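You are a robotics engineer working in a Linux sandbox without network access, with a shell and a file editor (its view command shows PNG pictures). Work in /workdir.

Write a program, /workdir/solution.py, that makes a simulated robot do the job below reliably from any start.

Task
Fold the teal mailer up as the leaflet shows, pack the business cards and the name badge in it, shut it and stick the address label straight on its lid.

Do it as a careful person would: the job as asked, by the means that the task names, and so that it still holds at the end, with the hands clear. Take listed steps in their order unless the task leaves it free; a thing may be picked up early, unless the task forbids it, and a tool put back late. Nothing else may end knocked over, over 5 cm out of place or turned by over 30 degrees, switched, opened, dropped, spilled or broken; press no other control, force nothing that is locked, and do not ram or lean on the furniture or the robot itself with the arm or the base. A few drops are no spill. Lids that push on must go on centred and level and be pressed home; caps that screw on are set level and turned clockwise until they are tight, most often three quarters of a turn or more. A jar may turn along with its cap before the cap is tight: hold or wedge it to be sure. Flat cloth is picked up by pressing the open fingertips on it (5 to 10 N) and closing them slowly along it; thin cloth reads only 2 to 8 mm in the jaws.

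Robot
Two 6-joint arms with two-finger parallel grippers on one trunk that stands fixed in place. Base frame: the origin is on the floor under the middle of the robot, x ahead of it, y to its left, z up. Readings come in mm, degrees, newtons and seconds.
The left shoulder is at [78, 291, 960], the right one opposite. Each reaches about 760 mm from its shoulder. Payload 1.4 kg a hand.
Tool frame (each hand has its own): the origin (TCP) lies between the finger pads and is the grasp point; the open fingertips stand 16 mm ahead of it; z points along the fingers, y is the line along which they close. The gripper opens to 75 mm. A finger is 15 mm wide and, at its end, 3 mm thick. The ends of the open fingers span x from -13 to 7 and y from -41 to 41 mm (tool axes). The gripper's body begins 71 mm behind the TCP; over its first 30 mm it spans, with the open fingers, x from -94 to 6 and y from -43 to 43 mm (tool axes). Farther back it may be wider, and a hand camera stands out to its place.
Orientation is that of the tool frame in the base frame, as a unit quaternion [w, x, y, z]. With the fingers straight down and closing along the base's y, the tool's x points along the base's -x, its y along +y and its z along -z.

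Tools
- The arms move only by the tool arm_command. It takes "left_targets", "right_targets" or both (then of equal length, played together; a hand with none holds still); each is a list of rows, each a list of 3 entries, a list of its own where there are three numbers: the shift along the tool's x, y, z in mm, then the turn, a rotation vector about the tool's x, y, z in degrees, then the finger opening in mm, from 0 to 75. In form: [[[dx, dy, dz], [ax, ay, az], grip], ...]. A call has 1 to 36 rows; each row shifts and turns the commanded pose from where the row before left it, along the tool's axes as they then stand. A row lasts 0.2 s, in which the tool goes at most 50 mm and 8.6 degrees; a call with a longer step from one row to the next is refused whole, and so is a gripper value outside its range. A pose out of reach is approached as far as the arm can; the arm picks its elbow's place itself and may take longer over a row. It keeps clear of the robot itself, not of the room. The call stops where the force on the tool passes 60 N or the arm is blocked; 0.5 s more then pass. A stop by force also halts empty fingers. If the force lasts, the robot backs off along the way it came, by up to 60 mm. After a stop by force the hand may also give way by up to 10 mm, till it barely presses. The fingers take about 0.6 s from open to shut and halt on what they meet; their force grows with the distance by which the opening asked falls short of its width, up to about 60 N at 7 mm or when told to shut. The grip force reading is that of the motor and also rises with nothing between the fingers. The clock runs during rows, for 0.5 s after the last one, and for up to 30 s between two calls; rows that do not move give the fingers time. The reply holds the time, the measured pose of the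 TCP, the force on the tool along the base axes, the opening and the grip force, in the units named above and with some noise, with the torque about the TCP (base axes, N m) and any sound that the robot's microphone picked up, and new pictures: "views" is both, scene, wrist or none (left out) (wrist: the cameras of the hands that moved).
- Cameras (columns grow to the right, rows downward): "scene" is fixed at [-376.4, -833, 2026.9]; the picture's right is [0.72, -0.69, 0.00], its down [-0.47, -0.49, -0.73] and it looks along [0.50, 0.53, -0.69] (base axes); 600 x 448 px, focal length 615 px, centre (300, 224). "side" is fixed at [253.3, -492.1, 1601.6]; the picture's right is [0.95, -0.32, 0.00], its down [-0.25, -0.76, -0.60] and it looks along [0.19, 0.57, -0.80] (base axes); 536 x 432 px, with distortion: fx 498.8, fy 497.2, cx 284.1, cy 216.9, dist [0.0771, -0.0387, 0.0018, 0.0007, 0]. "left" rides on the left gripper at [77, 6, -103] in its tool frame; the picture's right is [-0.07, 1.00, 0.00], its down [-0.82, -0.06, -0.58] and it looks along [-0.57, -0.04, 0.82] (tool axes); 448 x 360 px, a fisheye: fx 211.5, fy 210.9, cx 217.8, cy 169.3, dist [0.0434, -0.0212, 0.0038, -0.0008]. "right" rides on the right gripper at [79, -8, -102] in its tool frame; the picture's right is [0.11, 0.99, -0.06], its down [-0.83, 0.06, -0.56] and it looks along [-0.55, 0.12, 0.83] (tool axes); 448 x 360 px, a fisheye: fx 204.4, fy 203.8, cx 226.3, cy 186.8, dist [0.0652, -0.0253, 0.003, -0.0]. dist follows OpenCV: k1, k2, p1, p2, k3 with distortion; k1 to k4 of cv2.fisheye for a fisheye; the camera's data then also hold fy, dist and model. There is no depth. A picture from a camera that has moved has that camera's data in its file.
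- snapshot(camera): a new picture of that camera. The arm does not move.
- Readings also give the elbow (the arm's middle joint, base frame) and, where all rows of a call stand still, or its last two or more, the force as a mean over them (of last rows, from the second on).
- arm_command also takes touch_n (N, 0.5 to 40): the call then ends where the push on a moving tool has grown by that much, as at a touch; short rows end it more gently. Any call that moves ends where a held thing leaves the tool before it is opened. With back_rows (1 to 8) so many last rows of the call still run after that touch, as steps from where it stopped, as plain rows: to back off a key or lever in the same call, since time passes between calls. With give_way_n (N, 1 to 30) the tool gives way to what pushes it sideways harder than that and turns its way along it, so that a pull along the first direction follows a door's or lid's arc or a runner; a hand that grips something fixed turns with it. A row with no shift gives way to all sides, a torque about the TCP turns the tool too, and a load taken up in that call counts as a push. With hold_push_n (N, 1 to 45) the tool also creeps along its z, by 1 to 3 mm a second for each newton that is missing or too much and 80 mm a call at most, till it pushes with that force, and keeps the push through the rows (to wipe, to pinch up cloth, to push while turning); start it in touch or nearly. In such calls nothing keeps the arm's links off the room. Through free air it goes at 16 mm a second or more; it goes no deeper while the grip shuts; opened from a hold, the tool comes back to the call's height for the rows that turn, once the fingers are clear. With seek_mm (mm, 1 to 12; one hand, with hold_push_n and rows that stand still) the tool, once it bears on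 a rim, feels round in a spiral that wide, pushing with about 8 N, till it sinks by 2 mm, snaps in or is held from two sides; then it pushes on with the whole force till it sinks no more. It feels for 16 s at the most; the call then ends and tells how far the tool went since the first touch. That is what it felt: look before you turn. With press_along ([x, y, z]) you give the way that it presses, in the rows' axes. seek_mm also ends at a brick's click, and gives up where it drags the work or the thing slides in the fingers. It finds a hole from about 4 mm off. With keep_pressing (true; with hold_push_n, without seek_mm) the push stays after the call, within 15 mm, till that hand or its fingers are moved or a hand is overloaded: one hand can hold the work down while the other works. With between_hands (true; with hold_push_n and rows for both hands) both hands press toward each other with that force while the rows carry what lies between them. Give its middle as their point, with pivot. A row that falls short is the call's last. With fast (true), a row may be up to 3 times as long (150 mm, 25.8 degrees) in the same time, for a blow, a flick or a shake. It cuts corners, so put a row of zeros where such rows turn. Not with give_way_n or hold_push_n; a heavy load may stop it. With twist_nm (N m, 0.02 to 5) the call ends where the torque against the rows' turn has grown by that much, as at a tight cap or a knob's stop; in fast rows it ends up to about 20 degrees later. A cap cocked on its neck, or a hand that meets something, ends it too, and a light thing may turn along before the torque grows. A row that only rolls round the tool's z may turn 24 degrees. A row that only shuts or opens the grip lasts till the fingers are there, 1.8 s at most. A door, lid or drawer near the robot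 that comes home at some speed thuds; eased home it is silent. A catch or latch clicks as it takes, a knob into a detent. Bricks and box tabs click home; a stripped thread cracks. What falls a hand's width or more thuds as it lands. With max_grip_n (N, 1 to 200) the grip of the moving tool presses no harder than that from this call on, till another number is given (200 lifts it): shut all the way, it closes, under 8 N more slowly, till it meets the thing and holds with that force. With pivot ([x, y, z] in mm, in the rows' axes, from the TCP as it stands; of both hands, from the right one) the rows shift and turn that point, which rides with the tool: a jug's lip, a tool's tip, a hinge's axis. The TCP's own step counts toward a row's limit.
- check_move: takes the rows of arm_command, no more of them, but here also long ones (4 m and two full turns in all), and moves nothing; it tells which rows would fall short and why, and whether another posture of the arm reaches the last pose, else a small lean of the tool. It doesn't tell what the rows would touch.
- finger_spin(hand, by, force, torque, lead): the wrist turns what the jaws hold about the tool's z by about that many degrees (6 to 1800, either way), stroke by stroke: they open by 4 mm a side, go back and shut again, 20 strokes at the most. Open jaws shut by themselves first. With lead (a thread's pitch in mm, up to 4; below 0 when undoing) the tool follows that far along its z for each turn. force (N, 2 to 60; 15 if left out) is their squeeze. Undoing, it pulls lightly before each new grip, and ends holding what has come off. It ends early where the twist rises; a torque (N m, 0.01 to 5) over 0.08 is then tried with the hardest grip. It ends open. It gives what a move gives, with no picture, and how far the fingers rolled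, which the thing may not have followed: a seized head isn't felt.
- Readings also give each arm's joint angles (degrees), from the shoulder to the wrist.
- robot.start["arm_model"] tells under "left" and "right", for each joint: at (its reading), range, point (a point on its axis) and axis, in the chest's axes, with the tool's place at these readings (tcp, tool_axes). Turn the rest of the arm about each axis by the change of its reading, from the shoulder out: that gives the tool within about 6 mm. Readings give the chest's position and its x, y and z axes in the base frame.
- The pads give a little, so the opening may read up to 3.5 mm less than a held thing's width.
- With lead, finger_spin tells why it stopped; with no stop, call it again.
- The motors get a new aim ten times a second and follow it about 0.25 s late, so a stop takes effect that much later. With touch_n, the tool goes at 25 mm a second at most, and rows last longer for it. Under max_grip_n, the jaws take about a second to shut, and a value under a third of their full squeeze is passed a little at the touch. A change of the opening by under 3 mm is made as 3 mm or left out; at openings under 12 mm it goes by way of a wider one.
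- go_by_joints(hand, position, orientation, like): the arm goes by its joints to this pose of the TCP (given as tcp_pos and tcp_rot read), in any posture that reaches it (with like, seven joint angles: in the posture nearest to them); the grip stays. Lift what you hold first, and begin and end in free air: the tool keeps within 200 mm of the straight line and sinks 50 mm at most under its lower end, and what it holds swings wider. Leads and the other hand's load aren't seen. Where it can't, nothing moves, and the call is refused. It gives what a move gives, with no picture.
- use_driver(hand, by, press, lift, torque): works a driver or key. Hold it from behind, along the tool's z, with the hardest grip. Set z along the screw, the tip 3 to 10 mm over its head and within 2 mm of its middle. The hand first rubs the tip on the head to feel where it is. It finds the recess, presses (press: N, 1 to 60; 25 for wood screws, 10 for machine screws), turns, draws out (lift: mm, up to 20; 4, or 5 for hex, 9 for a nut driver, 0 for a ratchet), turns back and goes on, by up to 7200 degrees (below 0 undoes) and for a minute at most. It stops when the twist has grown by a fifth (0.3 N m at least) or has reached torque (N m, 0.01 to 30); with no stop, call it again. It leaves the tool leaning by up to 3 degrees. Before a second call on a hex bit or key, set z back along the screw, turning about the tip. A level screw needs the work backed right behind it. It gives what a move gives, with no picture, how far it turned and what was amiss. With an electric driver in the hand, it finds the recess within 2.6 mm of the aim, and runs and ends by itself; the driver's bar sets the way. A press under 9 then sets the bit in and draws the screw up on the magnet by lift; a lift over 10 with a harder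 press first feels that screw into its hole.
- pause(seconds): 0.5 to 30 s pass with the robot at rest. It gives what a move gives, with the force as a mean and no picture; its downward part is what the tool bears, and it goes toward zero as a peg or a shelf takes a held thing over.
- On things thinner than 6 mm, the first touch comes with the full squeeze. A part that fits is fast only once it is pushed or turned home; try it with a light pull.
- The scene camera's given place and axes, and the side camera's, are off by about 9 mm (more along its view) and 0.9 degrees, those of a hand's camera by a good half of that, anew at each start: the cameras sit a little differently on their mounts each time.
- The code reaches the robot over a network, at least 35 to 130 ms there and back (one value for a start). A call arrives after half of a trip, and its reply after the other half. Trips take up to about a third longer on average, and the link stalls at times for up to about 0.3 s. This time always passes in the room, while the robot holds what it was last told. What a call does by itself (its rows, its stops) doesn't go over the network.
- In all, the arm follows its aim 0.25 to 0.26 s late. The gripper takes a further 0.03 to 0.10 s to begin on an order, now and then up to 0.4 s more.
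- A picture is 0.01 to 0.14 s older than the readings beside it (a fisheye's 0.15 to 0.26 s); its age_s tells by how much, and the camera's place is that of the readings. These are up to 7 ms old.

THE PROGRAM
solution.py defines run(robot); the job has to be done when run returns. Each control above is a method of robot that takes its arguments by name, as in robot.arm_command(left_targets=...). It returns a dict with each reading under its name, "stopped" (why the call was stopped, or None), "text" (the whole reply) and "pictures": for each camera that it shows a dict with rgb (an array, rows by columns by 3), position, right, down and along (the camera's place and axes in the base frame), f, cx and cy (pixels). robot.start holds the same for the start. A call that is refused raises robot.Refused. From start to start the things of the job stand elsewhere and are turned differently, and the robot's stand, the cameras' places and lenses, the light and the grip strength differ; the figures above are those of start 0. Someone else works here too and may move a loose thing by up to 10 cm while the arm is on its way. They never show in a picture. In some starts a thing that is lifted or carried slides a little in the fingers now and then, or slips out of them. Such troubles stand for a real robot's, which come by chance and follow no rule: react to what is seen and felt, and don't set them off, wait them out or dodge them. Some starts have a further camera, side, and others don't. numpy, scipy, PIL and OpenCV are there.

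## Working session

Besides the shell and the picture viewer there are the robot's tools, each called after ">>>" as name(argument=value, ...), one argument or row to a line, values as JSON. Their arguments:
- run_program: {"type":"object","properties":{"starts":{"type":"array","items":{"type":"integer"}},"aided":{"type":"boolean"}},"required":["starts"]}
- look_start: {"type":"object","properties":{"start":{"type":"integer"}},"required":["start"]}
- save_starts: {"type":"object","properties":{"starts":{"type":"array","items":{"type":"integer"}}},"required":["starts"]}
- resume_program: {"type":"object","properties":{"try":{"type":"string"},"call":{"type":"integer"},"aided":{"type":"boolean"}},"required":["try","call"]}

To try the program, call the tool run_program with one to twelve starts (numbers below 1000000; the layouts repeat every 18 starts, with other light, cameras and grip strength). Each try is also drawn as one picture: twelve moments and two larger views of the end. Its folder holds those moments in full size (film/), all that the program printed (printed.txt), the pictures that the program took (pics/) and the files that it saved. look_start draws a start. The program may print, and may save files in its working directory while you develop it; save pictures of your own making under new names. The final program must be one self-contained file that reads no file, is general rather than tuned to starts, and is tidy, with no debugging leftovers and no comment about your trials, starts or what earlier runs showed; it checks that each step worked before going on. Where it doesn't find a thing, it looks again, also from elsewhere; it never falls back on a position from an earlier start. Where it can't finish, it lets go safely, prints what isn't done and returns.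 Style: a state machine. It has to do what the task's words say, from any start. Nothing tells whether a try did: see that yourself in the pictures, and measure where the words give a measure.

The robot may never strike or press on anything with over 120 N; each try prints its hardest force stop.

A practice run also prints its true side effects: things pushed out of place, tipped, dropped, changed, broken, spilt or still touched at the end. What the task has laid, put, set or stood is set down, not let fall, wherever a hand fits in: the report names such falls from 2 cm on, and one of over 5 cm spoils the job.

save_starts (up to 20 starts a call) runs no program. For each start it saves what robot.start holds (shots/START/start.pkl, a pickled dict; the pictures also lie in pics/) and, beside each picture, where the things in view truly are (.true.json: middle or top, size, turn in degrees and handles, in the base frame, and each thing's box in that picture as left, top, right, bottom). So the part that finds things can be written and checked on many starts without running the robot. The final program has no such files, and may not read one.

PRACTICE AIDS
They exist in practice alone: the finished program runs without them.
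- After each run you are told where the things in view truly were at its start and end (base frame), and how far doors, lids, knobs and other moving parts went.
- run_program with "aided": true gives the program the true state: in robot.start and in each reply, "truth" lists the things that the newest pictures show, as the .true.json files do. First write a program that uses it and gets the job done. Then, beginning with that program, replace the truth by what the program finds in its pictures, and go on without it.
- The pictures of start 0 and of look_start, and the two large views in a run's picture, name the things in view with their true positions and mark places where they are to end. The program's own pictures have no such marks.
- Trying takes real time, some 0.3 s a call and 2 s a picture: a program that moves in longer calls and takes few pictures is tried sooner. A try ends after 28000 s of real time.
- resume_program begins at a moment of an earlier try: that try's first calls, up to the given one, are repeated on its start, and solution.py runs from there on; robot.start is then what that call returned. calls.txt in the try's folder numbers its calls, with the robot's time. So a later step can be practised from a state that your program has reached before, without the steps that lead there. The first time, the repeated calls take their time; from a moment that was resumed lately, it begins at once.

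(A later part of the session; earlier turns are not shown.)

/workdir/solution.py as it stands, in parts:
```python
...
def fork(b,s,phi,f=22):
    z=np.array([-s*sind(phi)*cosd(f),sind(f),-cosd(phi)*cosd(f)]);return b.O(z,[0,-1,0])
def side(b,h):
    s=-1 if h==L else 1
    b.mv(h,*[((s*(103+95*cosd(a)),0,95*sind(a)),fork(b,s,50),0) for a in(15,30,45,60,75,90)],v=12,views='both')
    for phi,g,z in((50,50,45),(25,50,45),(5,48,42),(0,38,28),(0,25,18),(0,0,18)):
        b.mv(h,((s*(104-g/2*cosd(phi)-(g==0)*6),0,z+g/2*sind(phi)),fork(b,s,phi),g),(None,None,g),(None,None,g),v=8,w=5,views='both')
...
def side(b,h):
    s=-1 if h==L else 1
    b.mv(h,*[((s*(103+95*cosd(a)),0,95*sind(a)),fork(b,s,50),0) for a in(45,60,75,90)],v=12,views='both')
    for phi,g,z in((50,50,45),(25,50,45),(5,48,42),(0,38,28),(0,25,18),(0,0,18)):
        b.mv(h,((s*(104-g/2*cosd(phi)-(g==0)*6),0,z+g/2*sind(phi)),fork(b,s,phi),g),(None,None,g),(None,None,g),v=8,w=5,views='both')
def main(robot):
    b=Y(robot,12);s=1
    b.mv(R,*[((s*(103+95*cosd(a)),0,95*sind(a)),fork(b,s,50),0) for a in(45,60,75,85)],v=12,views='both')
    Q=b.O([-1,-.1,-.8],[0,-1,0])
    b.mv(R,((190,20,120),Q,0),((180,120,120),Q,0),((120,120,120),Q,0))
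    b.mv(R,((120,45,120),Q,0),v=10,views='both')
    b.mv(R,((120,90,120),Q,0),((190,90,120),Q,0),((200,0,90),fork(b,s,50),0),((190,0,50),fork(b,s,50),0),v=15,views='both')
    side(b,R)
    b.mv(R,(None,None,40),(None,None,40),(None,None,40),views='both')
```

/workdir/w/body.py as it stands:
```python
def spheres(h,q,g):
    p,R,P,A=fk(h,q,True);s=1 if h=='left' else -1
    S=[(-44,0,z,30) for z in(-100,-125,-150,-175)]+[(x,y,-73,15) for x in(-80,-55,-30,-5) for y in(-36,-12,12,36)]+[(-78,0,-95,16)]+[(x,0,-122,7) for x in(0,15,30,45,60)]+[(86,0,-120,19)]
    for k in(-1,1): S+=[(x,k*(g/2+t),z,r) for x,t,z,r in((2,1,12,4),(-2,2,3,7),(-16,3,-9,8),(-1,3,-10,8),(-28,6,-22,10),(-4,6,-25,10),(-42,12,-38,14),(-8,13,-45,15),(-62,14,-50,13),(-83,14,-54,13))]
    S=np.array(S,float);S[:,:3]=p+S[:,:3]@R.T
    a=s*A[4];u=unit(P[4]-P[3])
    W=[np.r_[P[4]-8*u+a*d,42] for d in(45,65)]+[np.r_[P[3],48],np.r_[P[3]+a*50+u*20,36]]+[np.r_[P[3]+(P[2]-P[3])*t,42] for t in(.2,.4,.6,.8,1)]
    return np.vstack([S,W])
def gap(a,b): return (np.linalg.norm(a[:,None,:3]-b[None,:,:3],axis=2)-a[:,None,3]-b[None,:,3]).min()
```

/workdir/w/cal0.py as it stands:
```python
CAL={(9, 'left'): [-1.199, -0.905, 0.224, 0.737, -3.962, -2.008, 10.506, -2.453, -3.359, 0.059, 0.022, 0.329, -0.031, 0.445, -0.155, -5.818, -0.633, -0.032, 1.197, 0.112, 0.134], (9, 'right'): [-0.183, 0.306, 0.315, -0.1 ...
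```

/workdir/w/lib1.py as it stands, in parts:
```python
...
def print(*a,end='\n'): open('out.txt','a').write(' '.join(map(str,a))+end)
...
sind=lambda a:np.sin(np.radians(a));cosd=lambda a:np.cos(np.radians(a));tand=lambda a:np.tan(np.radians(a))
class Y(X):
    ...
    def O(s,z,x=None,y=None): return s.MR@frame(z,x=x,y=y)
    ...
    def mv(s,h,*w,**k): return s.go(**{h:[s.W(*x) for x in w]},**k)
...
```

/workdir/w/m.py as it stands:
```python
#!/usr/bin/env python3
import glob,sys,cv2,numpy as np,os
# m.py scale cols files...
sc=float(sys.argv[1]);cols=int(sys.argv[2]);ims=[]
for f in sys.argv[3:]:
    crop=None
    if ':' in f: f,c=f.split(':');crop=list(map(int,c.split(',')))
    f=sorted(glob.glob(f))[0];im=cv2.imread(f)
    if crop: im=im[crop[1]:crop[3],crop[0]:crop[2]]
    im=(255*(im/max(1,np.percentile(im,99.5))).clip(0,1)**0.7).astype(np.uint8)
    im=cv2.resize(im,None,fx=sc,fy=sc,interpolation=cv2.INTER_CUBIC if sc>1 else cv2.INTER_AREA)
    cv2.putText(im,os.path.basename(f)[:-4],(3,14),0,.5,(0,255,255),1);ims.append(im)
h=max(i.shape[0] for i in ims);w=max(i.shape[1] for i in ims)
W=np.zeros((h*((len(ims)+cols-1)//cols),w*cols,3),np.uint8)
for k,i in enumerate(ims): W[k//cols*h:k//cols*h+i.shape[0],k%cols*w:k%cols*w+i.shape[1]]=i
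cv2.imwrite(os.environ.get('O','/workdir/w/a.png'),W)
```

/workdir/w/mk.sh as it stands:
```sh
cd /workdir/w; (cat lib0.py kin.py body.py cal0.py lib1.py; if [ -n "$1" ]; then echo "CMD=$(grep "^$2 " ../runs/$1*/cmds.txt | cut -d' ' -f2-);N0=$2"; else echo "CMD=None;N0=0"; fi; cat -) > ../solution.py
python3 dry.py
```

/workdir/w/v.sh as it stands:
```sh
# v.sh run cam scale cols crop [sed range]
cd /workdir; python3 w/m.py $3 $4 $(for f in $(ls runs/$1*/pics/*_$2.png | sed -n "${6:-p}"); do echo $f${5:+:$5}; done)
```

View /workdir/w/a.png

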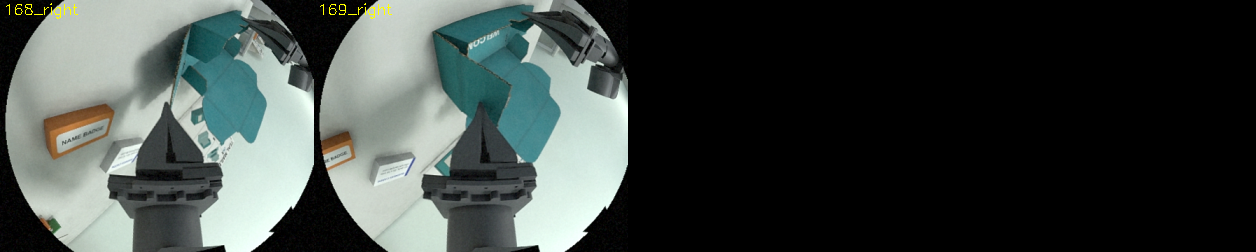

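```bash
cd /workdir; sed -i 's/Q=b.O(\[-1,-.1,-.8\]/Q=b.O([-1,.3,-.4]/; s/(120,45,120)/(120,55,120)/' /tmp/m.txt; cat w/steps.txt /tmp/m.txt | sh w/mk.sh 027 129
```

```text
(no output)
```

>>> resume_program(
  try="027_start12",
  call=129,
  aided=true,
)

```text
start 12: the program ran to its end; ended at 675 s after 12 calls; force stops 0; side effects: post box front is still touched; picture: runs/029_start12/film.png
truly, at the start (base frame, mm): teal mailer middle [423.0, -19.0, 758.0], turned -85.0 degrees; business cards middle [555.0, -256.0, 767.0], turned -146.0 degrees; teal mailer inside top [427.0, -19.0, 759.0], turned -85.0 degrees; name badge middle [410.0, -282.0, 765.0], turned 55.0 degrees; address label middle [616.0, 239.0, 833.0], turned -124.0 degrees; name slat middle [331.0, -508.0, 774.0], turned -96.0 degrees; name slat middle [369.0, -512.0, 774.0], turned -96.0 degrees; teal mailer left front ear middle [331.0, 96.0, 758.0], turned to -0.0 degrees (shut 90.0, open 0.0); name slat middle [407.0, -516.0, 774.0], turned -96.0 degrees; teal mailer front wall middle [340.0, -26.0, 758.0], turned to 0.0 degrees (shut 90.0, open 0.0); slat holder middle [426.0, -518.0, 764.0], turned -96.0 degrees; name slat middle [445.0, -520.0, 774.0], turned -96.0 degrees; teal mailer left outer wall middle [412.0, 111.0, 758.0], turned to 0.0 degrees (shut 90.0, open 0.0); teal mailer left wall top middle [409.0, 142.0, 758.0], turned to 0.0 degrees (shut 90.0, open 0.0); teal mailer left inner wall middle [407.0, 172.0, 758.0], turned to 0.0 degrees (shut 90.0, open 0.0); name slat middle [483.0, -525.0, 774.0], turned -96.0 degrees
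truly, at the end (base frame, mm): teal mailer middle [424.0, 9.0, 758.0], turned -89.0 degrees; business cards middle [555.0, -256.0, 767.0], turned -146.0 degrees; teal mailer inside top [428.0, 9.0, 759.0], turned -89.0 degrees; name badge middle [410.0, -283.0, 765.0], turned 55.0 degrees; address label middle [616.0, 238.0, 832.0], turned -123.0 degrees; teal mailer right front ear middle [394.0, -94.0, 786.0], turned to 80.5 degrees (shut 90.0, open 0.0); teal mailer right outer wall middle [426.0, -120.0, 768.0], turned to 19.6 degrees (shut 90.0, open 0.0); teal mailer right back ear middle [463.0, -99.0, 788.0], turned to 64.2 degrees (shut 90.0, open 0.0); teal mailer left front ear middle [390.0, 106.0, 786.0], turned to 92.2 degrees (shut 90.0, open 0.0); teal mailer right wall top middle [427.0, -149.0, 779.0], turned to 0.8 degrees (shut 90.0, open 0.0); teal mailer front wall middle [368.0, 8.0, 787.0], turned to 89.1 degrees (shut 90.0, open 0.0); teal mailer right inner wall middle [428.0, -178.0, 790.0], turned to 0.9 degrees (shut 90.0, open 0.0); teal mailer left outer wall middle [421.0, 139.0, 759.0], turned to 0.8 degrees (shut 90.0, open 0.0); teal mailer left back ear middle [457.0, 114.0, 788.0], turned to 75.5 degrees (shut 90.0, open 0.0); teal mailer right lid wing middle [494.0, -104.0, 871.0], turned to 1.3 degrees (shut 90.0, open 0.0); teal mailer back wall middle [482.0, 10.0, 787.0], turned to 82.7 degrees (shut 90.0, open 0.0)
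truly, parts that move: teal mailer left front ear turns from 90 (shut) to 0 (open) degrees: -0 at the start, -0 to 92.2 on the way, 92.2 at the end; teal mailer front wall turns from 90 (shut) to 0 (open) degrees: 0 at the start, 0 to 89.3 on the way, 89.1 at the end; teal mailer left outer wall turns from 90 (shut) to 0 (open) degrees: 0 at the start, 0 to 0.8 on the way, 0.8 at the end; teal mailer left wall top turns from 90 (shut) to 0 (open) degrees: 0 at the start, 0 to 1.1 on the way, 1.1 at the end; teal mailer left inner wall turns from 90 (shut) to 0 (open) degrees: 0 at the start, 0 to 0.9 on the way, 0.9 at the end; teal mailer right inner wall turns from 90 (shut) to 0 (open) degrees: 1.5 at the start, 0.9 to 5.3 on the way, 0.9 at the end; teal mailer right wall top turns from 90 (shut) to 0 (open) degrees: 1.6 at the start, 0.8 to 5.9 on the way, 0.8 at the end; teal mailer right outer wall turns from 90 (shut) to 0 (open) degrees: 24.1 at the start, 14.8 to 78 on the way, 19.6 at the end
```

```bash
cd /workdir; cat runs/029*/out.txt; sh w/v.sh 029 right 0.7 4
```

```text
#130  r e-1,-3,-3 F-1,-1,0 w0.0  M 424 9 758 -89 0 fw=89 lbe=76 lfe=92 rbe=85 rfe=89 riw=5 row=78 rwt=6
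#131  r e1,-4,-4 F-1,0,0 w0.0 
#132  r e2,-2,-1 F2,-1,0 w0.0  M 424 9 759 -89 0 bw=88 fw=89 lbe=76 lfe=92 rbe=73 rlw=9 row=15
#133  r e1,-2,3 F0,1,1 w0.0  M 424 9 758 -89 0 fw=89 lbe=76 lfe=92 rbe=73 rfe=79 row=18
#134  r e-2,-1,-2 F0,-1,0 w0.0  M 424 9 758 -89 0 fw=89 lbe=76 lfe=92 rbe=73 rfe=79 row=18
#135  r e1,-1,2 F1,-1,0 w50.2  M 424 9 758 -89 0 fw=89 lbe=76 lfe=92 rbe=73 rfe=79 row=18
#136  r e-1,-3,-2 F-1,1,-1 w50.2  M 424 9 758 -89 0 bw=83 fw=89 lbe=76 lfe=92 rbe=73 rfe=80 row=20
#137  r e-2,-2,1 F0,0,0 w47.2  M 424 9 758 -89 0 bw=83 fw=89 lbe=76 lfe=92 rbe=73 rfe=81 row=22
#138  r e-1,-2,0 F1,1,0 w38.2  M 424 9 758 -89 0 bw=83 fw=89 lbe=76 lfe=92 rbe=73 rfe=82 row=25
#139  r e0,0,2 F0,1,0 w25.2  M 424 9 758 -89 0 bw=83 fw=89 lbe=76 lfe=92 rbe=73 rfe=84 row=25
#140  r e1,0,2 F0,0,1 w1.0  M 424 9 758 -89 0 bw=83 fw=89 lbe=76 lfe=92 rbe=73 rfe=90 row=25
#141  r e1,0,1 F0,1,0 w40.0  M 424 9 758 -89 0 bw=83 fw=89 lbe=76 lfe=92 rbe=64 rfe=80 row=20
```

View /workdir/w/a.png

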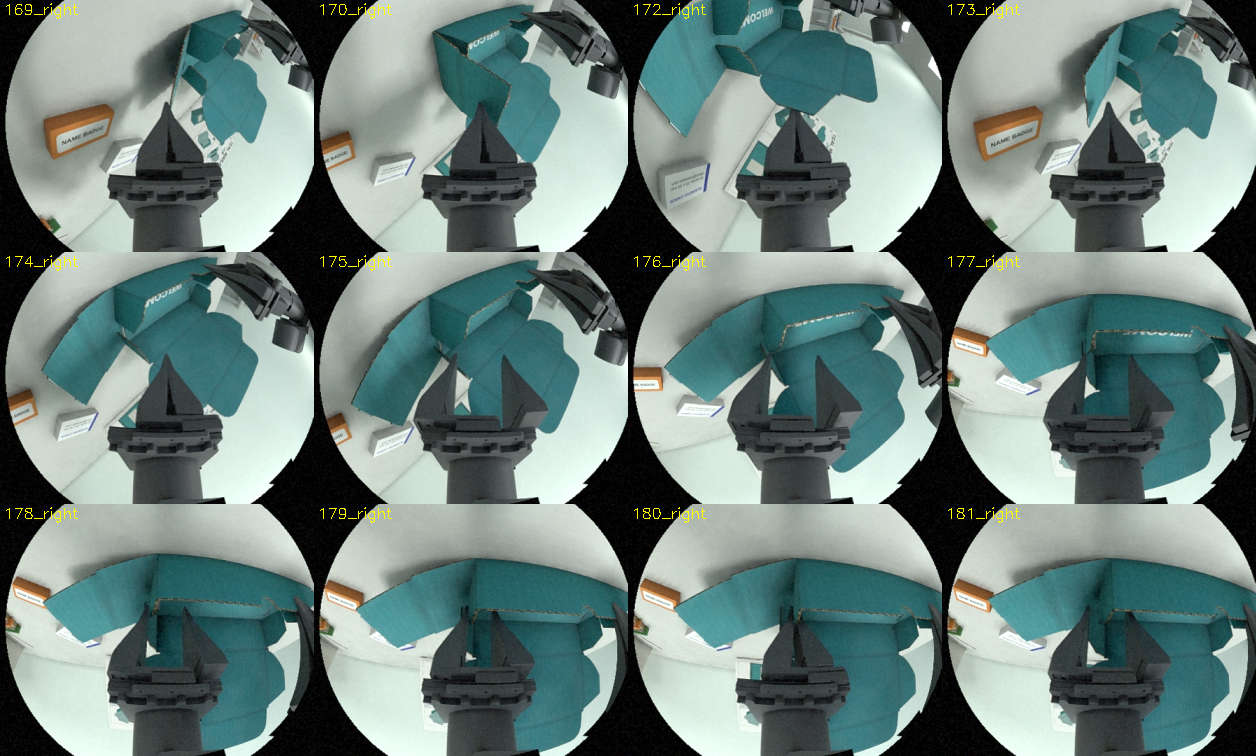

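```bash
cd /workdir; cat > /tmp/m.txt <<'E'
def main(robot):
    b=Y(robot,12);s=1
    b.mv(R,((232,0,55),fork(b,s,65),0),((228,0,25),None,0),((200,0,20),None,0),((185,0,47),fork(b,s,65),0))
    side(b,R)
    b.mv(R,(None,None,40),(None,None,40),(None,None,40),views='both')
E
cat w/steps.txt /tmp/m.txt | sh w/mk.sh 029 133
```

```text
(no output)
```

>>> resume_program(
  try="029_start12",
  call=133,
  aided=true,
)

```text
start 12: the program ran to its end; ended at 677 s after 9 calls; force stops 0; side effects: post box front is still touched; post box right inner is still touched; picture: runs/030_start12/film.png
truly, at the start (base frame, mm): teal mailer middle [423.0, -19.0, 758.0], turned -85.0 degrees; business cards middle [555.0, -256.0, 767.0], turned -146.0 degrees; teal mailer inside top [427.0, -19.0, 759.0], turned -85.0 degrees; name badge middle [410.0, -282.0, 765.0], turned 55.0 degrees; address label middle [616.0, 239.0, 833.0], turned -124.0 degrees; name slat middle [331.0, -508.0, 774.0], turned -96.0 degrees; name slat middle [369.0, -512.0, 774.0], turned -96.0 degrees; teal mailer left front ear middle [331.0, 96.0, 758.0], turned to -0.0 degrees (shut 90.0, open 0.0); name slat middle [407.0, -516.0, 774.0], turned -96.0 degrees; teal mailer front wall middle [340.0, -26.0, 758.0], turned to 0.0 degrees (shut 90.0, open 0.0); slat holder middle [426.0, -518.0, 764.0], turned -96.0 degrees; name slat middle [445.0, -520.0, 774.0], turned -96.0 degrees; teal mailer left outer wall middle [412.0, 111.0, 758.0], turned to 0.0 degrees (shut 90.0, open 0.0); teal mailer left wall top middle [409.0, 142.0, 758.0], turned to 0.0 degrees (shut 90.0, open 0.0); teal mailer left inner wall middle [407.0, 172.0, 758.0], turned to 0.0 degrees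 (shut 90.0, open 0.0); name slat middle [483.0, -525.0, 774.0], turned -96.0 degrees
truly, at the end (base frame, mm): teal mailer middle [424.0, 9.0, 758.0], turned -89.0 degrees; business cards middle [555.0, -256.0, 767.0], turned -146.0 degrees; teal mailer inside top [428.0, 9.0, 759.0], turned -89.0 degrees; name badge middle [410.0, -283.0, 765.0], turned 55.0 degrees; address label middle [616.0, 238.0, 832.0], turned -123.0 degrees; teal mailer right inner wall middle [426.0, -71.0, 799.0], turned to 105.4 degrees (shut 90.0, open 0.0); teal mailer right wall top middle [426.0, -91.0, 818.0], turned to 33.3 degrees (shut 90.0, open 0.0); teal mailer right outer wall middle [426.0, -92.0, 787.0], turned to 89.3 degrees (shut 90.0, open 0.0); teal mailer right front ear middle [395.0, -91.0, 786.0], turned to 89.5 degrees (shut 90.0, open 0.0); teal mailer right back ear middle [464.0, -89.0, 791.0], turned to 89.3 degrees (shut 90.0, open 0.0); teal mailer left front ear middle [390.0, 106.0, 786.0], turned to 92.2 degrees (shut 90.0, open 0.0); teal mailer front wall middle [368.0, 8.0, 787.0], turned to 88.8 degrees (shut 90.0, open 0.0); teal mailer left outer wall middle [421.0, 139.0, 759.0], turned to 0.8 degrees (shut 90.0, open 0.0); teal mailer left back ear middle [460.0, 114.0, 790.0], turned to 75.5 degrees (shut 90.0, open 0.0); teal mailer right lid wing middle [507.0, -104.0, 869.0], turned to 1.3 degrees (shut 90.0, open 0.0); teal mailer back wall middle [486.0, 10.0, 787.0], turned to 76.3 degrees (shut 90.0, open 0.0)
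truly, parts that move: teal mailer left front ear turns from 90 (shut) to 0 (open) degrees: -0 at the start, -0 to 92.2 on the way, 92.2 at the end; teal mailer front wall turns from 90 (shut) to 0 (open) degrees: 0 at the start, 0 to 89.3 on the way, 88.8 at the end; teal mailer left outer wall turns from 90 (shut) to 0 (open) degrees: 0 at the start, 0 to 0.8 on the way, 0.8 at the end; teal mailer left wall top turns from 90 (shut) to 0 (open) degrees: 0 at the start, 0 to 1.1 on the way, 1.1 at the end; teal mailer left inner wall turns from 90 (shut) to 0 (open) degrees: 0 at the start, 0 to 0.9 on the way, 0.9 at the end; teal mailer right inner wall turns from 90 (shut) to 0 (open) degrees: 1.5 at the start, 1 to 128.5 on the way, 105.4 at the end; teal mailer right wall top turns from 90 (shut) to 0 (open) degrees: 1.6 at the start, 0.9 to 51.6 on the way, 33.3 at the end; teal mailer right outer wall turns from 90 (shut) to 0 (open) degrees: 24.1 at the start, 14.8 to 90.5 on the way, 89.3 at the end
```

```bash
cd /workdir; cat runs/030*/out.txt; sh w/v.sh 030 right 0.7 4 "" '3,$p'
```

```text
#134  r e-1,-2,-3 F2,-2,-2 w0.0 
#135  r e-2,-3,-3 F0,0,0 w0.0  M 424 9 758 -89 0 fw=88 lbe=76 lfe=92 rbe=88 rfe=89 riw=3 row=84 rwt=4
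#136  r e3,0,8 F-1,-1,2 w50.2  M 424 9 758 -89 0 fw=89 lbe=76 lfe=92 rbe=92 rfe=90 riw=15 row=90 rwt=26
#137  r e3,0,5 F-1,0,1 w50.2  M 424 9 758 -89 0 bw=75 fw=89 lbe=76 lfe=92 rbe=96 rfe=90 riw=25 row=90 rwt=52
#138  r e3,-2,6 F-2,-1,2 w47.2  M 424 9 758 -89 0 bw=75 fw=89 lbe=76 lfe=92 rbe=96 rfe=90 riw=55 row=90 rwt=52
#139  r e4,3,8 F0,0,2 w38.2  M 424 9 758 -89 0 bw=75 fw=89 lbe=76 lfe=92 rbe=91 rfe=90 riw=90 row=89 rwt=40
#140  r e5,4,16 F-2,-1,10 w26.5  M 424 9 758 -89 0 bw=75 fw=89 lbe=76 lfe=92 rbe=91 rfe=90 riw=109 row=90 rwt=32
#141  r e5,1,16 F-2,-3,6 w6.2  M 424 9 758 -89 0 bw=76 fw=89 lbe=76 lfe=92 rbe=90 rfe=90 riw=128 row=90 rwt=48
#142  r e7,8,13 F-1,0,2 w40.1  M 424 9 758 -89 0 bw=76 fw=89 lbe=76 lfe=92 rbe=89 rfe=90 riw=105 row=89 rwt=33
```

View /workdir/w/a.png

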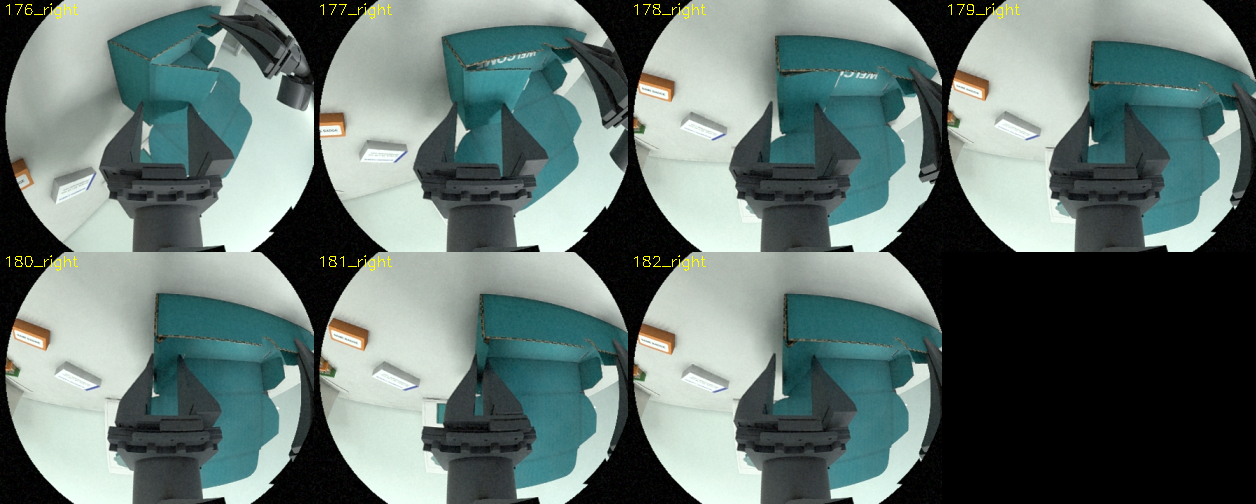

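```bash
cd /workdir; cat > /tmp/m.txt <<'E'
def main(robot):
    b=Y(robot,12);s=1
    b.mv(L,(None,None,30),(None,None,30),((-110,-57,105),None,30),views='both')
    Q=b.O([1,.3,-.4],[0,-1,0])
    b.mv(L,((-190,20,120),Q,0),((-180,115,120),Q,0),((-85,115,120),Q,0))
    b.mv(L,((-85,70,120),Q,0),v=10,views='both')
    for phi,g,z in((0,38,28),(0,25,22),(0,12,22),(0,0,22)):
        b.mv(R,((s*(104-g/2*cosd(phi)-(g==0)*6),0,z+g/2*sind(phi)),fork(b,s,phi),g),(None,None,g),(None,None,g),v=8,w=5,views='both');print(b.last['text'][-200:] if 'ound' in b.last['text'] else '')
    b.mv(R,(None,None,0,(0,0,-15)),views='both')
    b.mv(R,(None,None,0),(None,None,40),(None,None,40),(None,None,40),views='both')
E
cat w/steps.txt /tmp/m.txt | sh w/mk.sh 030 138
```

```text
(no output)
```

>>> resume_program(
  try="030_start12",
  call=138,
  aided=true,
)

```text
start 12: the program ran to its end; ended at 689 s after 9 calls; force stops 0; side effects: post box right inner is still touched; picture: runs/031_start12/film.png
truly, at the start (base frame, mm): teal mailer middle [423.0, -19.0, 758.0], turned -85.0 degrees; business cards middle [555.0, -256.0, 767.0], turned -146.0 degrees; teal mailer inside top [427.0, -19.0, 759.0], turned -85.0 degrees; name badge middle [410.0, -282.0, 765.0], turned 55.0 degrees; address label middle [616.0, 239.0, 833.0], turned -124.0 degrees; name slat middle [331.0, -508.0, 774.0], turned -96.0 degrees; name slat middle [369.0, -512.0, 774.0], turned -96.0 degrees; teal mailer left front ear middle [331.0, 96.0, 758.0], turned to -0.0 degrees (shut 90.0, open 0.0); name slat middle [407.0, -516.0, 774.0], turned -96.0 degrees; teal mailer front wall middle [340.0, -26.0, 758.0], turned to 0.0 degrees (shut 90.0, open 0.0); slat holder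 middle [426.0, -518.0, 764.0], turned -96.0 degrees; name slat middle [445.0, -520.0, 774.0], turned -96.0 degrees; teal mailer left outer wall middle [412.0, 111.0, 758.0], turned to 0.0 degrees (shut 90.0, open 0.0); teal mailer left wall top middle [409.0, 142.0, 758.0], turned to 0.0 degrees (shut 90.0, open 0.0); teal mailer left inner wall middle [407.0, 172.0, 758.0], turned to 0.0 degrees (shut 90.0, open 0.0); name slat middle [483.0, -525.0, 774.0], turned -96.0 degrees
truly, at the end (base frame, mm): teal mailer middle [417.0, 16.0, 758.0], turned -84.0 degrees; business cards middle [555.0, -256.0, 767.0], turned -146.0 degrees; teal mailer inside top [421.0, 16.0, 759.0], turned -84.0 degrees; name badge middle [410.0, -283.0, 765.0], turned 55.0 degrees; address label middle [616.0, 238.0, 832.0], turned -123.0 degrees; teal mailer right outer wall middle [427.0, -85.0, 787.0], turned to 88.4 degrees (shut 90.0, open 0.0); teal mailer right wall top middle [427.0, -84.0, 817.0], turned to 78.0 degrees (shut 90.0, open 0.0); teal mailer right inner wall middle [426.0, -68.0, 792.0], turned to 76.2 degrees (shut 90.0, open 0.0); teal mailer right front ear middle [395.0, -86.0, 787.0], turned to 89.4 degrees (shut 90.0, open 0.0); teal mailer left lid wing middle [467.0, 136.0, 871.0], turned to 1.5 degrees (shut 90.0, open 0.0); teal mailer right back ear middle [460.0, -79.0, 787.0], turned to 89.3 degrees (shut 90.0, open 0.0); teal mailer lid middle [480.0, 22.0, 870.0], turned to 0.6 degrees (shut 90.0, open 0.0); teal mailer right lid wing middle [491.0, -91.0, 871.0], turned to 1.3 degrees (shut 90.0, open 0.0); teal mailer left back ear middle [440.0, 123.0, 787.0], turned to 75.3 degrees (shut 90.0, open 0.0); teal mailer front wall middle [361.0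, 10.0, 787.0], turned to 87.5 degrees (shut 90.0, open 0.0); teal mailer tuck flap middle [484.0, 23.0, 950.0], turned to 1.0 degrees (shut 90.0, open 0.0)
truly, parts that move: teal mailer left front ear turns from 90 (shut) to 0 (open) degrees: -0 at the start, -0 to 92.2 on the way, 92.2 at the end; teal mailer front wall turns from 90 (shut) to 0 (open) degrees: 0 at the start, 0 to 89.3 on the way, 87.5 at the end; teal mailer left outer wall turns from 90 (shut) to 0 (open) degrees: 0 at the start, 0 to 0.8 on the way, 0.8 at the end; teal mailer left wall top turns from 90 (shut) to 0 (open) degrees: 0 at the start, 0 to 1.1 on the way, 1.1 at the end; teal mailer left inner wall turns from 90 (shut) to 0 (open) degrees: 0 at the start, 0 to 0.9 on the way, 0.9 at the end; teal mailer right inner wall turns from 90 (shut) to 0 (open) degrees: 1.5 at the start, 1 to 89.3 on the way, 76.2 at the end; teal mailer right wall top turns from 90 (shut) to 0 (open) degrees: 1.6 at the start, 0.9 to 91.5 on the way, 78 at the end; teal mailer right outer wall turns from 90 (shut) to 0 (open) degrees: 24.1 at the start, 14.8 to 90.4 on the way, 88.4 at the end
```

```bash
cd /workdir; cat runs/031*/out.txt; sh w/v.sh 031 right 0.7 4 ""
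```

```text
#139  l e-3,0,-7 F-2,0,-1 w29.6  M 424 9 758 -89 0 bw=75 fw=89 lfe=92 rbe=95 rfe=90 riw=55 row=90 rwt=52
#140  l e-1,0,-7 F0,1,1 w0.0 
#141  l e0,1,-4 F2,1,0 w0.0  M 420 8 758 -85 0 bw=85 fw=89 lbe=76 llw=4 l=2 rbe=90 rfe=90 riw=54 row=90 rwt=52
#142  r e3,1,5 F0,0,0 w38.2  M 419 8 758 -84 0 bw=85 fw=88 lbe=76 llw=4 rbe=89 rfe=90 riw=58 row=90 rwt=75

#143  r e4,5,6 F-1,1,2 w24.6  M 417 17 758 -84 0 fw=88 lbe=75 llw=2 rbe=89 rfe=89 riw=66 row=89 rwt=92

#144  r e4,10,6 F0,2,0 w13.1  M 417 17 758 -84 0 fw=88 lbe=75 rbe=89 rfe=89 riw=79 row=89 rwt=89

#145  r e4,10,6 F-1,0,5 w11.1  M 417 17 759 -84 0 fw=88 lbe=75 rbe=90 rfe=90 riw=89 row=90 rwt=82

#146  r e2,9,3 F1,-1,15 w10.7  M 417 17 758 -84 0 fw=88 lbe=75 rbe=89 rfe=89 riw=89 row=89 rwt=82
#147  r e2,5,6 F0,1,1 w39.5  M 417 16 758 -84 0 fw=88 lbe=75 rbe=89 rfe=89 riw=76 row=88 rwt=78
```

View /workdir/w/a.png

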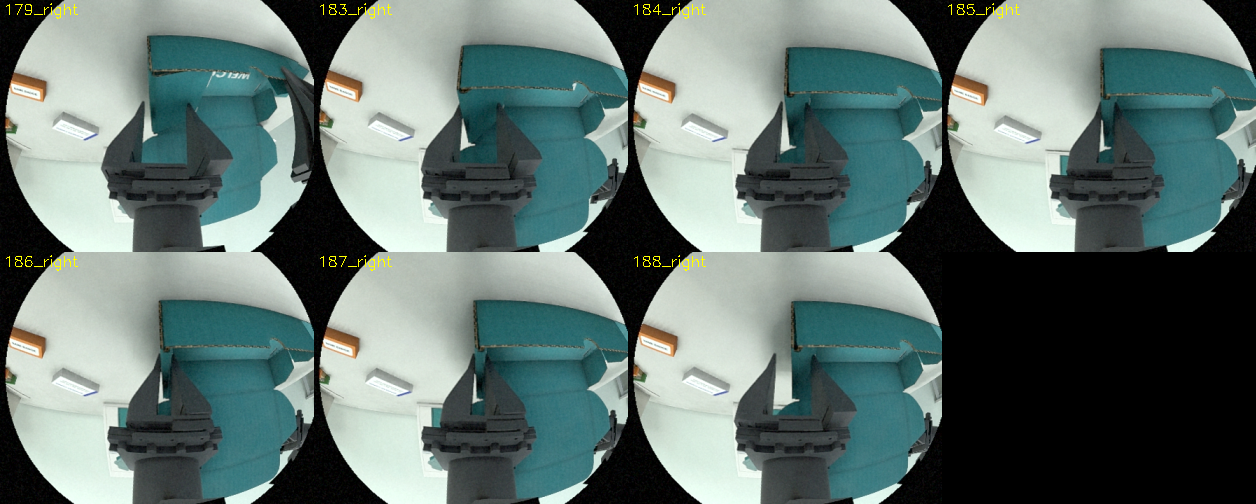

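```bash
cd /workdir; cat > /tmp/m.txt <<'E'
def main(robot):
    b=Y(robot,12);s=1
    b.mv(L,((-85,100,120),None,0),v=10)
    for phi,g in((0,0),(6,0),(12,0),(0,0),(0,7),(0,12),(0,40)):
        b.mv(R,((s*98,0,24),fork(b,s,phi),g),(None,None,g),(None,None,g),v=8,w=5,views='both')
E
cat w/steps.txt /tmp/m.txt | sh w/mk.sh 031 145
```

```text
(no output)
```

>>> resume_program(
  try="031_start12",
  call=145,
  aided=true,
)

```text
start 12: the program ran to its end; ended at 697 s after 8 calls; force stops 0; side effects: post box right inner is still touched; picture: runs/032_start12/film.png
truly, at the start (base frame, mm): teal mailer middle [423.0, -19.0, 758.0], turned -85.0 degrees; business cards middle [555.0, -256.0, 767.0], turned -146.0 degrees; teal mailer inside top [427.0, -19.0, 759.0], turned -85.0 degrees; name badge middle [410.0, -282.0, 765.0], turned 55.0 degrees; address label middle [616.0, 239.0, 833.0], turned -124.0 degrees; name slat middle [331.0, -508.0, 774.0], turned -96.0 degrees; name slat middle [369.0, -512.0, 774.0], turned -96.0 degrees; teal mailer left front ear middle [331.0, 96.0, 758.0], turned to -0.0 degrees (shut 90.0, open 0.0); name slat middle [407.0, -516.0, 774.0], turned -96.0 degrees; teal mailer front wall middle [340.0, -26.0, 758.0], turned to 0.0 degrees (shut 90.0, open 0.0); slat holder middle [426.0, -518.0, 764.0], turned -96.0 degrees; name slat middle [445.0, -520.0, 774.0], turned -96.0 degrees; teal mailer left outer wall middle [412.0, 111.0, 758.0], turned to 0.0 degrees (shut 90.0, open 0.0); teal mailer left wall top middle [409.0, 142.0, 758.0], turned to 0.0 degrees (shut 90.0, open 0.0); teal mailer left inner wall middle [407.0, 172.0, 758.0], turned to 0.0 degrees (shut 90.0, open 0.0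); name slat middle [483.0, -525.0, 774.0], turned -96.0 degrees
truly, at the end (base frame, mm): teal mailer middle [418.0, 13.0, 758.0], turned -84.0 degrees; business cards middle [555.0, -256.0, 767.0], turned -146.0 degrees; name badge middle [410.0, -283.0, 765.0], turned 55.0 degrees; address label middle [616.0, 238.0, 832.0], turned -123.0 degrees; teal mailer right inner wall middle [427.0, -70.0, 794.0], turned to 82.3 degrees (shut 90.0, open 0.0); teal mailer right outer wall middle [429.0, -88.0, 787.0], turned to 87.8 degrees (shut 90.0, open 0.0); teal mailer right wall top middle [429.0, -87.0, 817.0], turned to 67.2 degrees (shut 90.0, open 0.0); teal mailer right front ear middle [397.0, -89.0, 787.0], turned to 89.3 degrees (shut 90.0, open 0.0); teal mailer left lid wing middle [469.0, 133.0, 871.0], turned to 1.4 degrees (shut 90.0, open 0.0); teal mailer right back ear middle [462.0, -82.0, 788.0], turned to 89.2 degrees (shut 90.0, open 0.0); teal mailer right lid wing middle [494.0, -94.0, 871.0], turned to 1.3 degrees (shut 90.0, open 0.0); teal mailer front wall middle [362.0, 7.0, 787.0], turned to 87.5 degrees (shut 90.0, open 0.0); teal mailer lid middle [482.0, 20.0, 870.0], turned to 0.8 degrees (shut 90.0, open 0.0); teal mailer back wall middle [475.0, 19.0, 787.0], turned to 84.9 degrees (shut 90.0, open 0.0); teal mailer left back ear middle [440.0, 121.0, 788.0], turned to 75.2 degrees (shut 90.0, open 0.0); teal mailer tuck flap middle [487.0, 20.0, 949.0], turned to 1.0 degrees (shut 90.0, open 0.0)
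truly, parts that move: teal mailer left front ear turns from 90 (shut) to 0 (open) degrees: -0 at the start, -0 to 92.2 on the way, 92.2 at the end; teal mailer front wall turns from 90 (shut) to 0 (open) degrees: 0 at the start, 0 to 88.7 on the way, 87.5 at the end; teal mailer left outer wall turns from 90 (shut) to 0 (open) degrees: 0 at the start, 0 to 0.8 on the way, 0.1 at the end; teal mailer left wall top turns from 90 (shut) to 0 (open) degrees: 0 at the start, 0 to 0 on the way, 0 at the end; teal mailer left inner wall turns from 90 (shut) to 0 (open) degrees: 0 at the start, 0 to 0 on the way, 0 at the end; teal mailer right wall top turns from 90 (shut) to 0 (open) degrees: 51.6 at the start, 51.5 to 91.5 on the way, 67.2 at the end; teal mailer right inner wall turns from 90 (shut) to 0 (open) degrees: 54.8 at the start, 54.4 to 106.5 on the way, 82.3 at the end; teal mailer right outer wall turns from 90 (shut) to 0 (open) degrees: 90.4 at the start, 87.8 to 90.4 on the way, 87.8 at the end
```

```bash
cd /workdir; cat runs/032*/out.txt
```

```text
#146  l e-2,-2,-1 F-1,0,0 w0.0 
#147  r e3,2,4 F-1,0,1 w6.0  M 418 18 761 -84 2 bw=85 fw=88 lbe=75 rbe=90 rfe=90 riw=106 row=90 rwt=74
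#148  r e3,-1,5 F0,0,2 w6.0  M 418 17 769 -84 5 bw=85 fw=88 lbe=75 rbe=90 rfe=90 riw=106 row=90 rwt=74
#149  r e3,-2,4 F0,0,1 w6.0  M 418 17 780 -84 11 bw=85 fw=88 lbe=75 rbe=90 rfe=90 riw=106 row=90 rwt=74
#150  r e3,0,4 F-2,-1,0 w6.0  M 417 16 761 -84 2 bw=85 fw=88 lbe=75 rbe=90 rfe=90 riw=106 row=90 rwt=74
#151  r e2,0,4 F0,0,2 w6.7  M 418 15 759 -84 0 bw=85 fw=88 lbe=75 rbe=90 rfe=90 riw=106 row=90 rwt=74
#152  r e2,0,4 F0,0,0 w11.9  M 418 13 758 -84 0 bw=85 fw=88 lbe=75 rbe=89 rfe=89 riw=98 row=89 rwt=72
#153  r e2,0,4 F-1,0,0 w39.9  M 418 13 758 -84 0 bw=85 fw=88 lbe=75 rbe=89 rfe=89 riw=82 row=88 rwt=67
```

```bash
cd /workdir; cat > /tmp/m.txt <<'E'
def main(robot):
    b=Y(robot,12);s=1
    for phi,g,f in((-5,0,10),(-12,0,15),(-20,0,15),(-5,0,5),(-2,7,5),(-2,12,0),(0,40,0)):
        b.mv(R,((s*98,0,24),fork(b,s,phi),g,(0,0,-f)),(None,None,g,(0,0,-f)),(None,None,g,(0,0,-f)),v=8,w=5,views='both')
E
cat w/steps.txt /tmp/m.txt | sh w/mk.sh 032 147
```

```text
(no output)
```

>>> resume_program(
  try="032_start12",
  call=147,
  aided=true,
)

```text
start 12: the program ran to its end; ended at 699 s after 7 calls; force stops 0; side effects: none; picture: runs/033_start12/film.png
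truly, at the start (base frame, mm): teal mailer middle [423.0, -19.0, 758.0], turned -85.0 degrees; business cards middle [555.0, -256.0, 767.0], turned -146.0 degrees; teal mailer inside top [427.0, -19.0, 759.0], turned -85.0 degrees; name badge middle [410.0, -282.0, 765.0], turned 55.0 degrees; address label middle [616.0, 239.0, 833.0], turned -124.0 degrees; name slat middle [331.0, -508.0, 774.0], turned -96.0 degrees; name slat middle [369.0, -512.0, 774.0], turned -96.0 degrees; teal mailer left front ear middle [331.0, 96.0, 758.0], turned to -0.0 degrees (shut 90.0, open 0.0); name slat middle [407.0, -516.0, 774.0], turned -96.0 degrees; teal mailer front wall middle [340.0, -26.0, 758.0], turned to 0.0 degrees (shut 90.0, open 0.0); slat holder middle [426.0, -518.0, 764.0], turned -96.0 degrees; name slat middle [445.0, -520.0, 774.0], turned -96.0 degrees; teal mailer left outer wall middle [412.0, 111.0, 758.0], turned to 0.0 degrees (shut 90.0, open 0.0); teal mailer left wall top middle [409.0, 142.0, 758.0], turned to 0.0 degrees (shut 90.0, open 0.0); teal mailer left inner wall middle [407.0, 172.0, 758.0], turned to 0.0 degrees (shut 90.0, open 0.0); name slat middle [483.0, -525.0, 774.0], turned -96.0 degrees
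truly, at the end (base frame, mm): teal mailer middle [418.0, 15.0, 758.0], turned -84.0 degrees; business cards middle [555.0, -256.0, 767.0], turned -146.0 degrees; teal mailer inside top [422.0, 16.0, 759.0], turned -84.0 degrees; name badge middle [410.0, -283.0, 765.0], turned 55.0 degrees; address label middle [616.0, 238.0, 832.0], turned -123.0 degrees; teal mailer right inner wall middle [428.0, -81.0, 788.0], turned to 93.5 degrees (shut 90.0, open 0.0); teal mailer right outer wall middle [429.0, -85.0, 787.0], turned to 89.6 degrees (shut 90.0, open 0.0); teal mailer right wall top middle [429.0, -83.0, 816.0], turned to 86.9 degrees (shut 90.0, open 0.0); teal mailer right front ear middle [397.0, -86.0, 787.0], turned to 89.5 degrees (shut 90.0, open 0.0); teal mailer left lid wing middle [466.0, 135.0, 872.0], turned to 1.4 degrees (shut 90.0, open 0.0); teal mailer right back ear middle [461.0, -79.0, 787.0], turned to 89.5 degrees (shut 90.0, open 0.0); teal mailer right lid wing middle [491.0, -92.0, 871.0], turned to 0.5 degrees (shut 90.0, open 0.0); teal mailer front wall middle [362.0, 9.0, 787.0], turned to 87.6 degrees (shut 90.0, open 0.0); teal mailer lid middle [479.0, 22.0, 870.0], turned to 0.6 degrees (shut 90.0, open 0.0); teal mailer back wall middle [474.0, 21.0, 787.0], turned to 86.5 degrees (shut 90.0, open 0.0); teal mailer left back ear middle [440.0, 123.0, 787.0], turned to 75.2 degrees (shut 90.0, open 0.0)
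truly, parts that move: teal mailer left front ear turns from 90 (shut) to 0 (open) degrees: -0 at the start, -0 to -0 on the way, -0 at the end; teal mailer front wall turns from 90 (shut) to 0 (open) degrees: 0 at the start, 0 to 87.6 on the way, 87.6 at the end; teal mailer left outer wall turns from 90 (shut) to 0 (open) degrees: 0 at the start, 0 to 0 on the way, 0 at the end; teal mailer left wall top turns from 90 (shut) to 0 (open) degrees: 0 at the start, 0 to 0 on the way, 0 at the end; teal mailer left inner wall turns from 90 (shut) to 0 (open) degrees: 0 at the start, 0 to 0 on the way, 0 at the end; teal mailer right inner wall turns from 90 (shut) to 0 (open) degrees: 89.1 at the start, 86.3 to 106.5 on the way, 93.5 at the end; teal mailer right outer wall turns from 90 (shut) to 0 (open) degrees: 89.7 at the start, 89.5 to 90.5 on the way, 89.6 at the end; teal mailer right wall top turns from 90 (shut) to 0 (open) degrees: 81.7 at the start, 73.8 to 94.1 on the way, 86.9 at the end
```

```bash
cd /workdir; cat runs/033*/out.txt
```

```text
#148  r e0,1,1 F-2,-2,9 w6.5  M 418 18 760 -84 2 bw=85 fw=88 lbe=75 rbe=90 rfe=90 riw=103 row=90 rwt=78
#149  r e0,1,0 F-2,-4,14 w9.1  M 418 18 760 -84 2 bw=85 fw=88 lbe=75 rbe=90 rfe=90 riw=93 row=90 rwt=87
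#150  r e4,16,-1 F-2,-6,14 w10.8  heard: click, click M 425 35 759 -85 1 fw=88 lbe=75 llw=3 l=2 rbe=90 rfe=90 riw=86 row=90 rwt=94
#151  r e6,14,-1 F1,2,5 w6.2  M 422 33 758 -84 0 fw=88 lbe=75 rbe=90 rfe=90 riw=93 row=90 rwt=87
#152  r e-11,-5,-15 F1,0,0 w6.9  M 418 14 758 -84 0 bw=86 fw=88 lbe=75 rbe=90 rfe=90 riw=94 row=90 rwt=87
#153  r e-3,-2,-4 F0,0,-1 w11.9  M 418 15 758 -84 0 bw=86 fw=88 lbe=75 rbe=90 rfe=90 riw=94 row=90 rwt=87
#154  r e-1,1,-2 F0,0,0 w39.9  M 418 15 758 -84 0 bw=86 fw=88 lbe=75 rbe=90 rfe=90 riw=94 row=90 rwt=87
```

```bash
cd /workdir; ls shots; ls runs/023_start12/film | head -3; cat > /tmp/l.py <<'E'
import cv2,numpy as np,glob
fs=sorted(glob.glob('/workdir/runs/0[23]*_start12/pics/*_scene.png'))
print(len(fs))
im=np.median(np.stack([cv2.imread(f) for f in fs[::3]]),0).astype(np.uint8)
c=cv2.resize(im[150:400,0:190],None,fx=4,fy=4,interpolation=cv2.INTER_CUBIC)
cv2.imwrite('/workdir/w/a.png',(255*(c/180).clip(0,1)**.7).astype(np.uint8))
E
python3 /tmp/l.py; O=w/b.png python3 w/m.py .5 5 $(for s in 0 1 2 3 4 5 6 7 8 9 10 11 12 13 14 15 16 17; do echo "shots/$s/pics/*scene.png"; done)
```

```text
0
1
10
11
12
13
14
15
16
17
2
3
4
5
6
7
8
9
00_396s.png
01_418s.png
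02_434s.png
110
```

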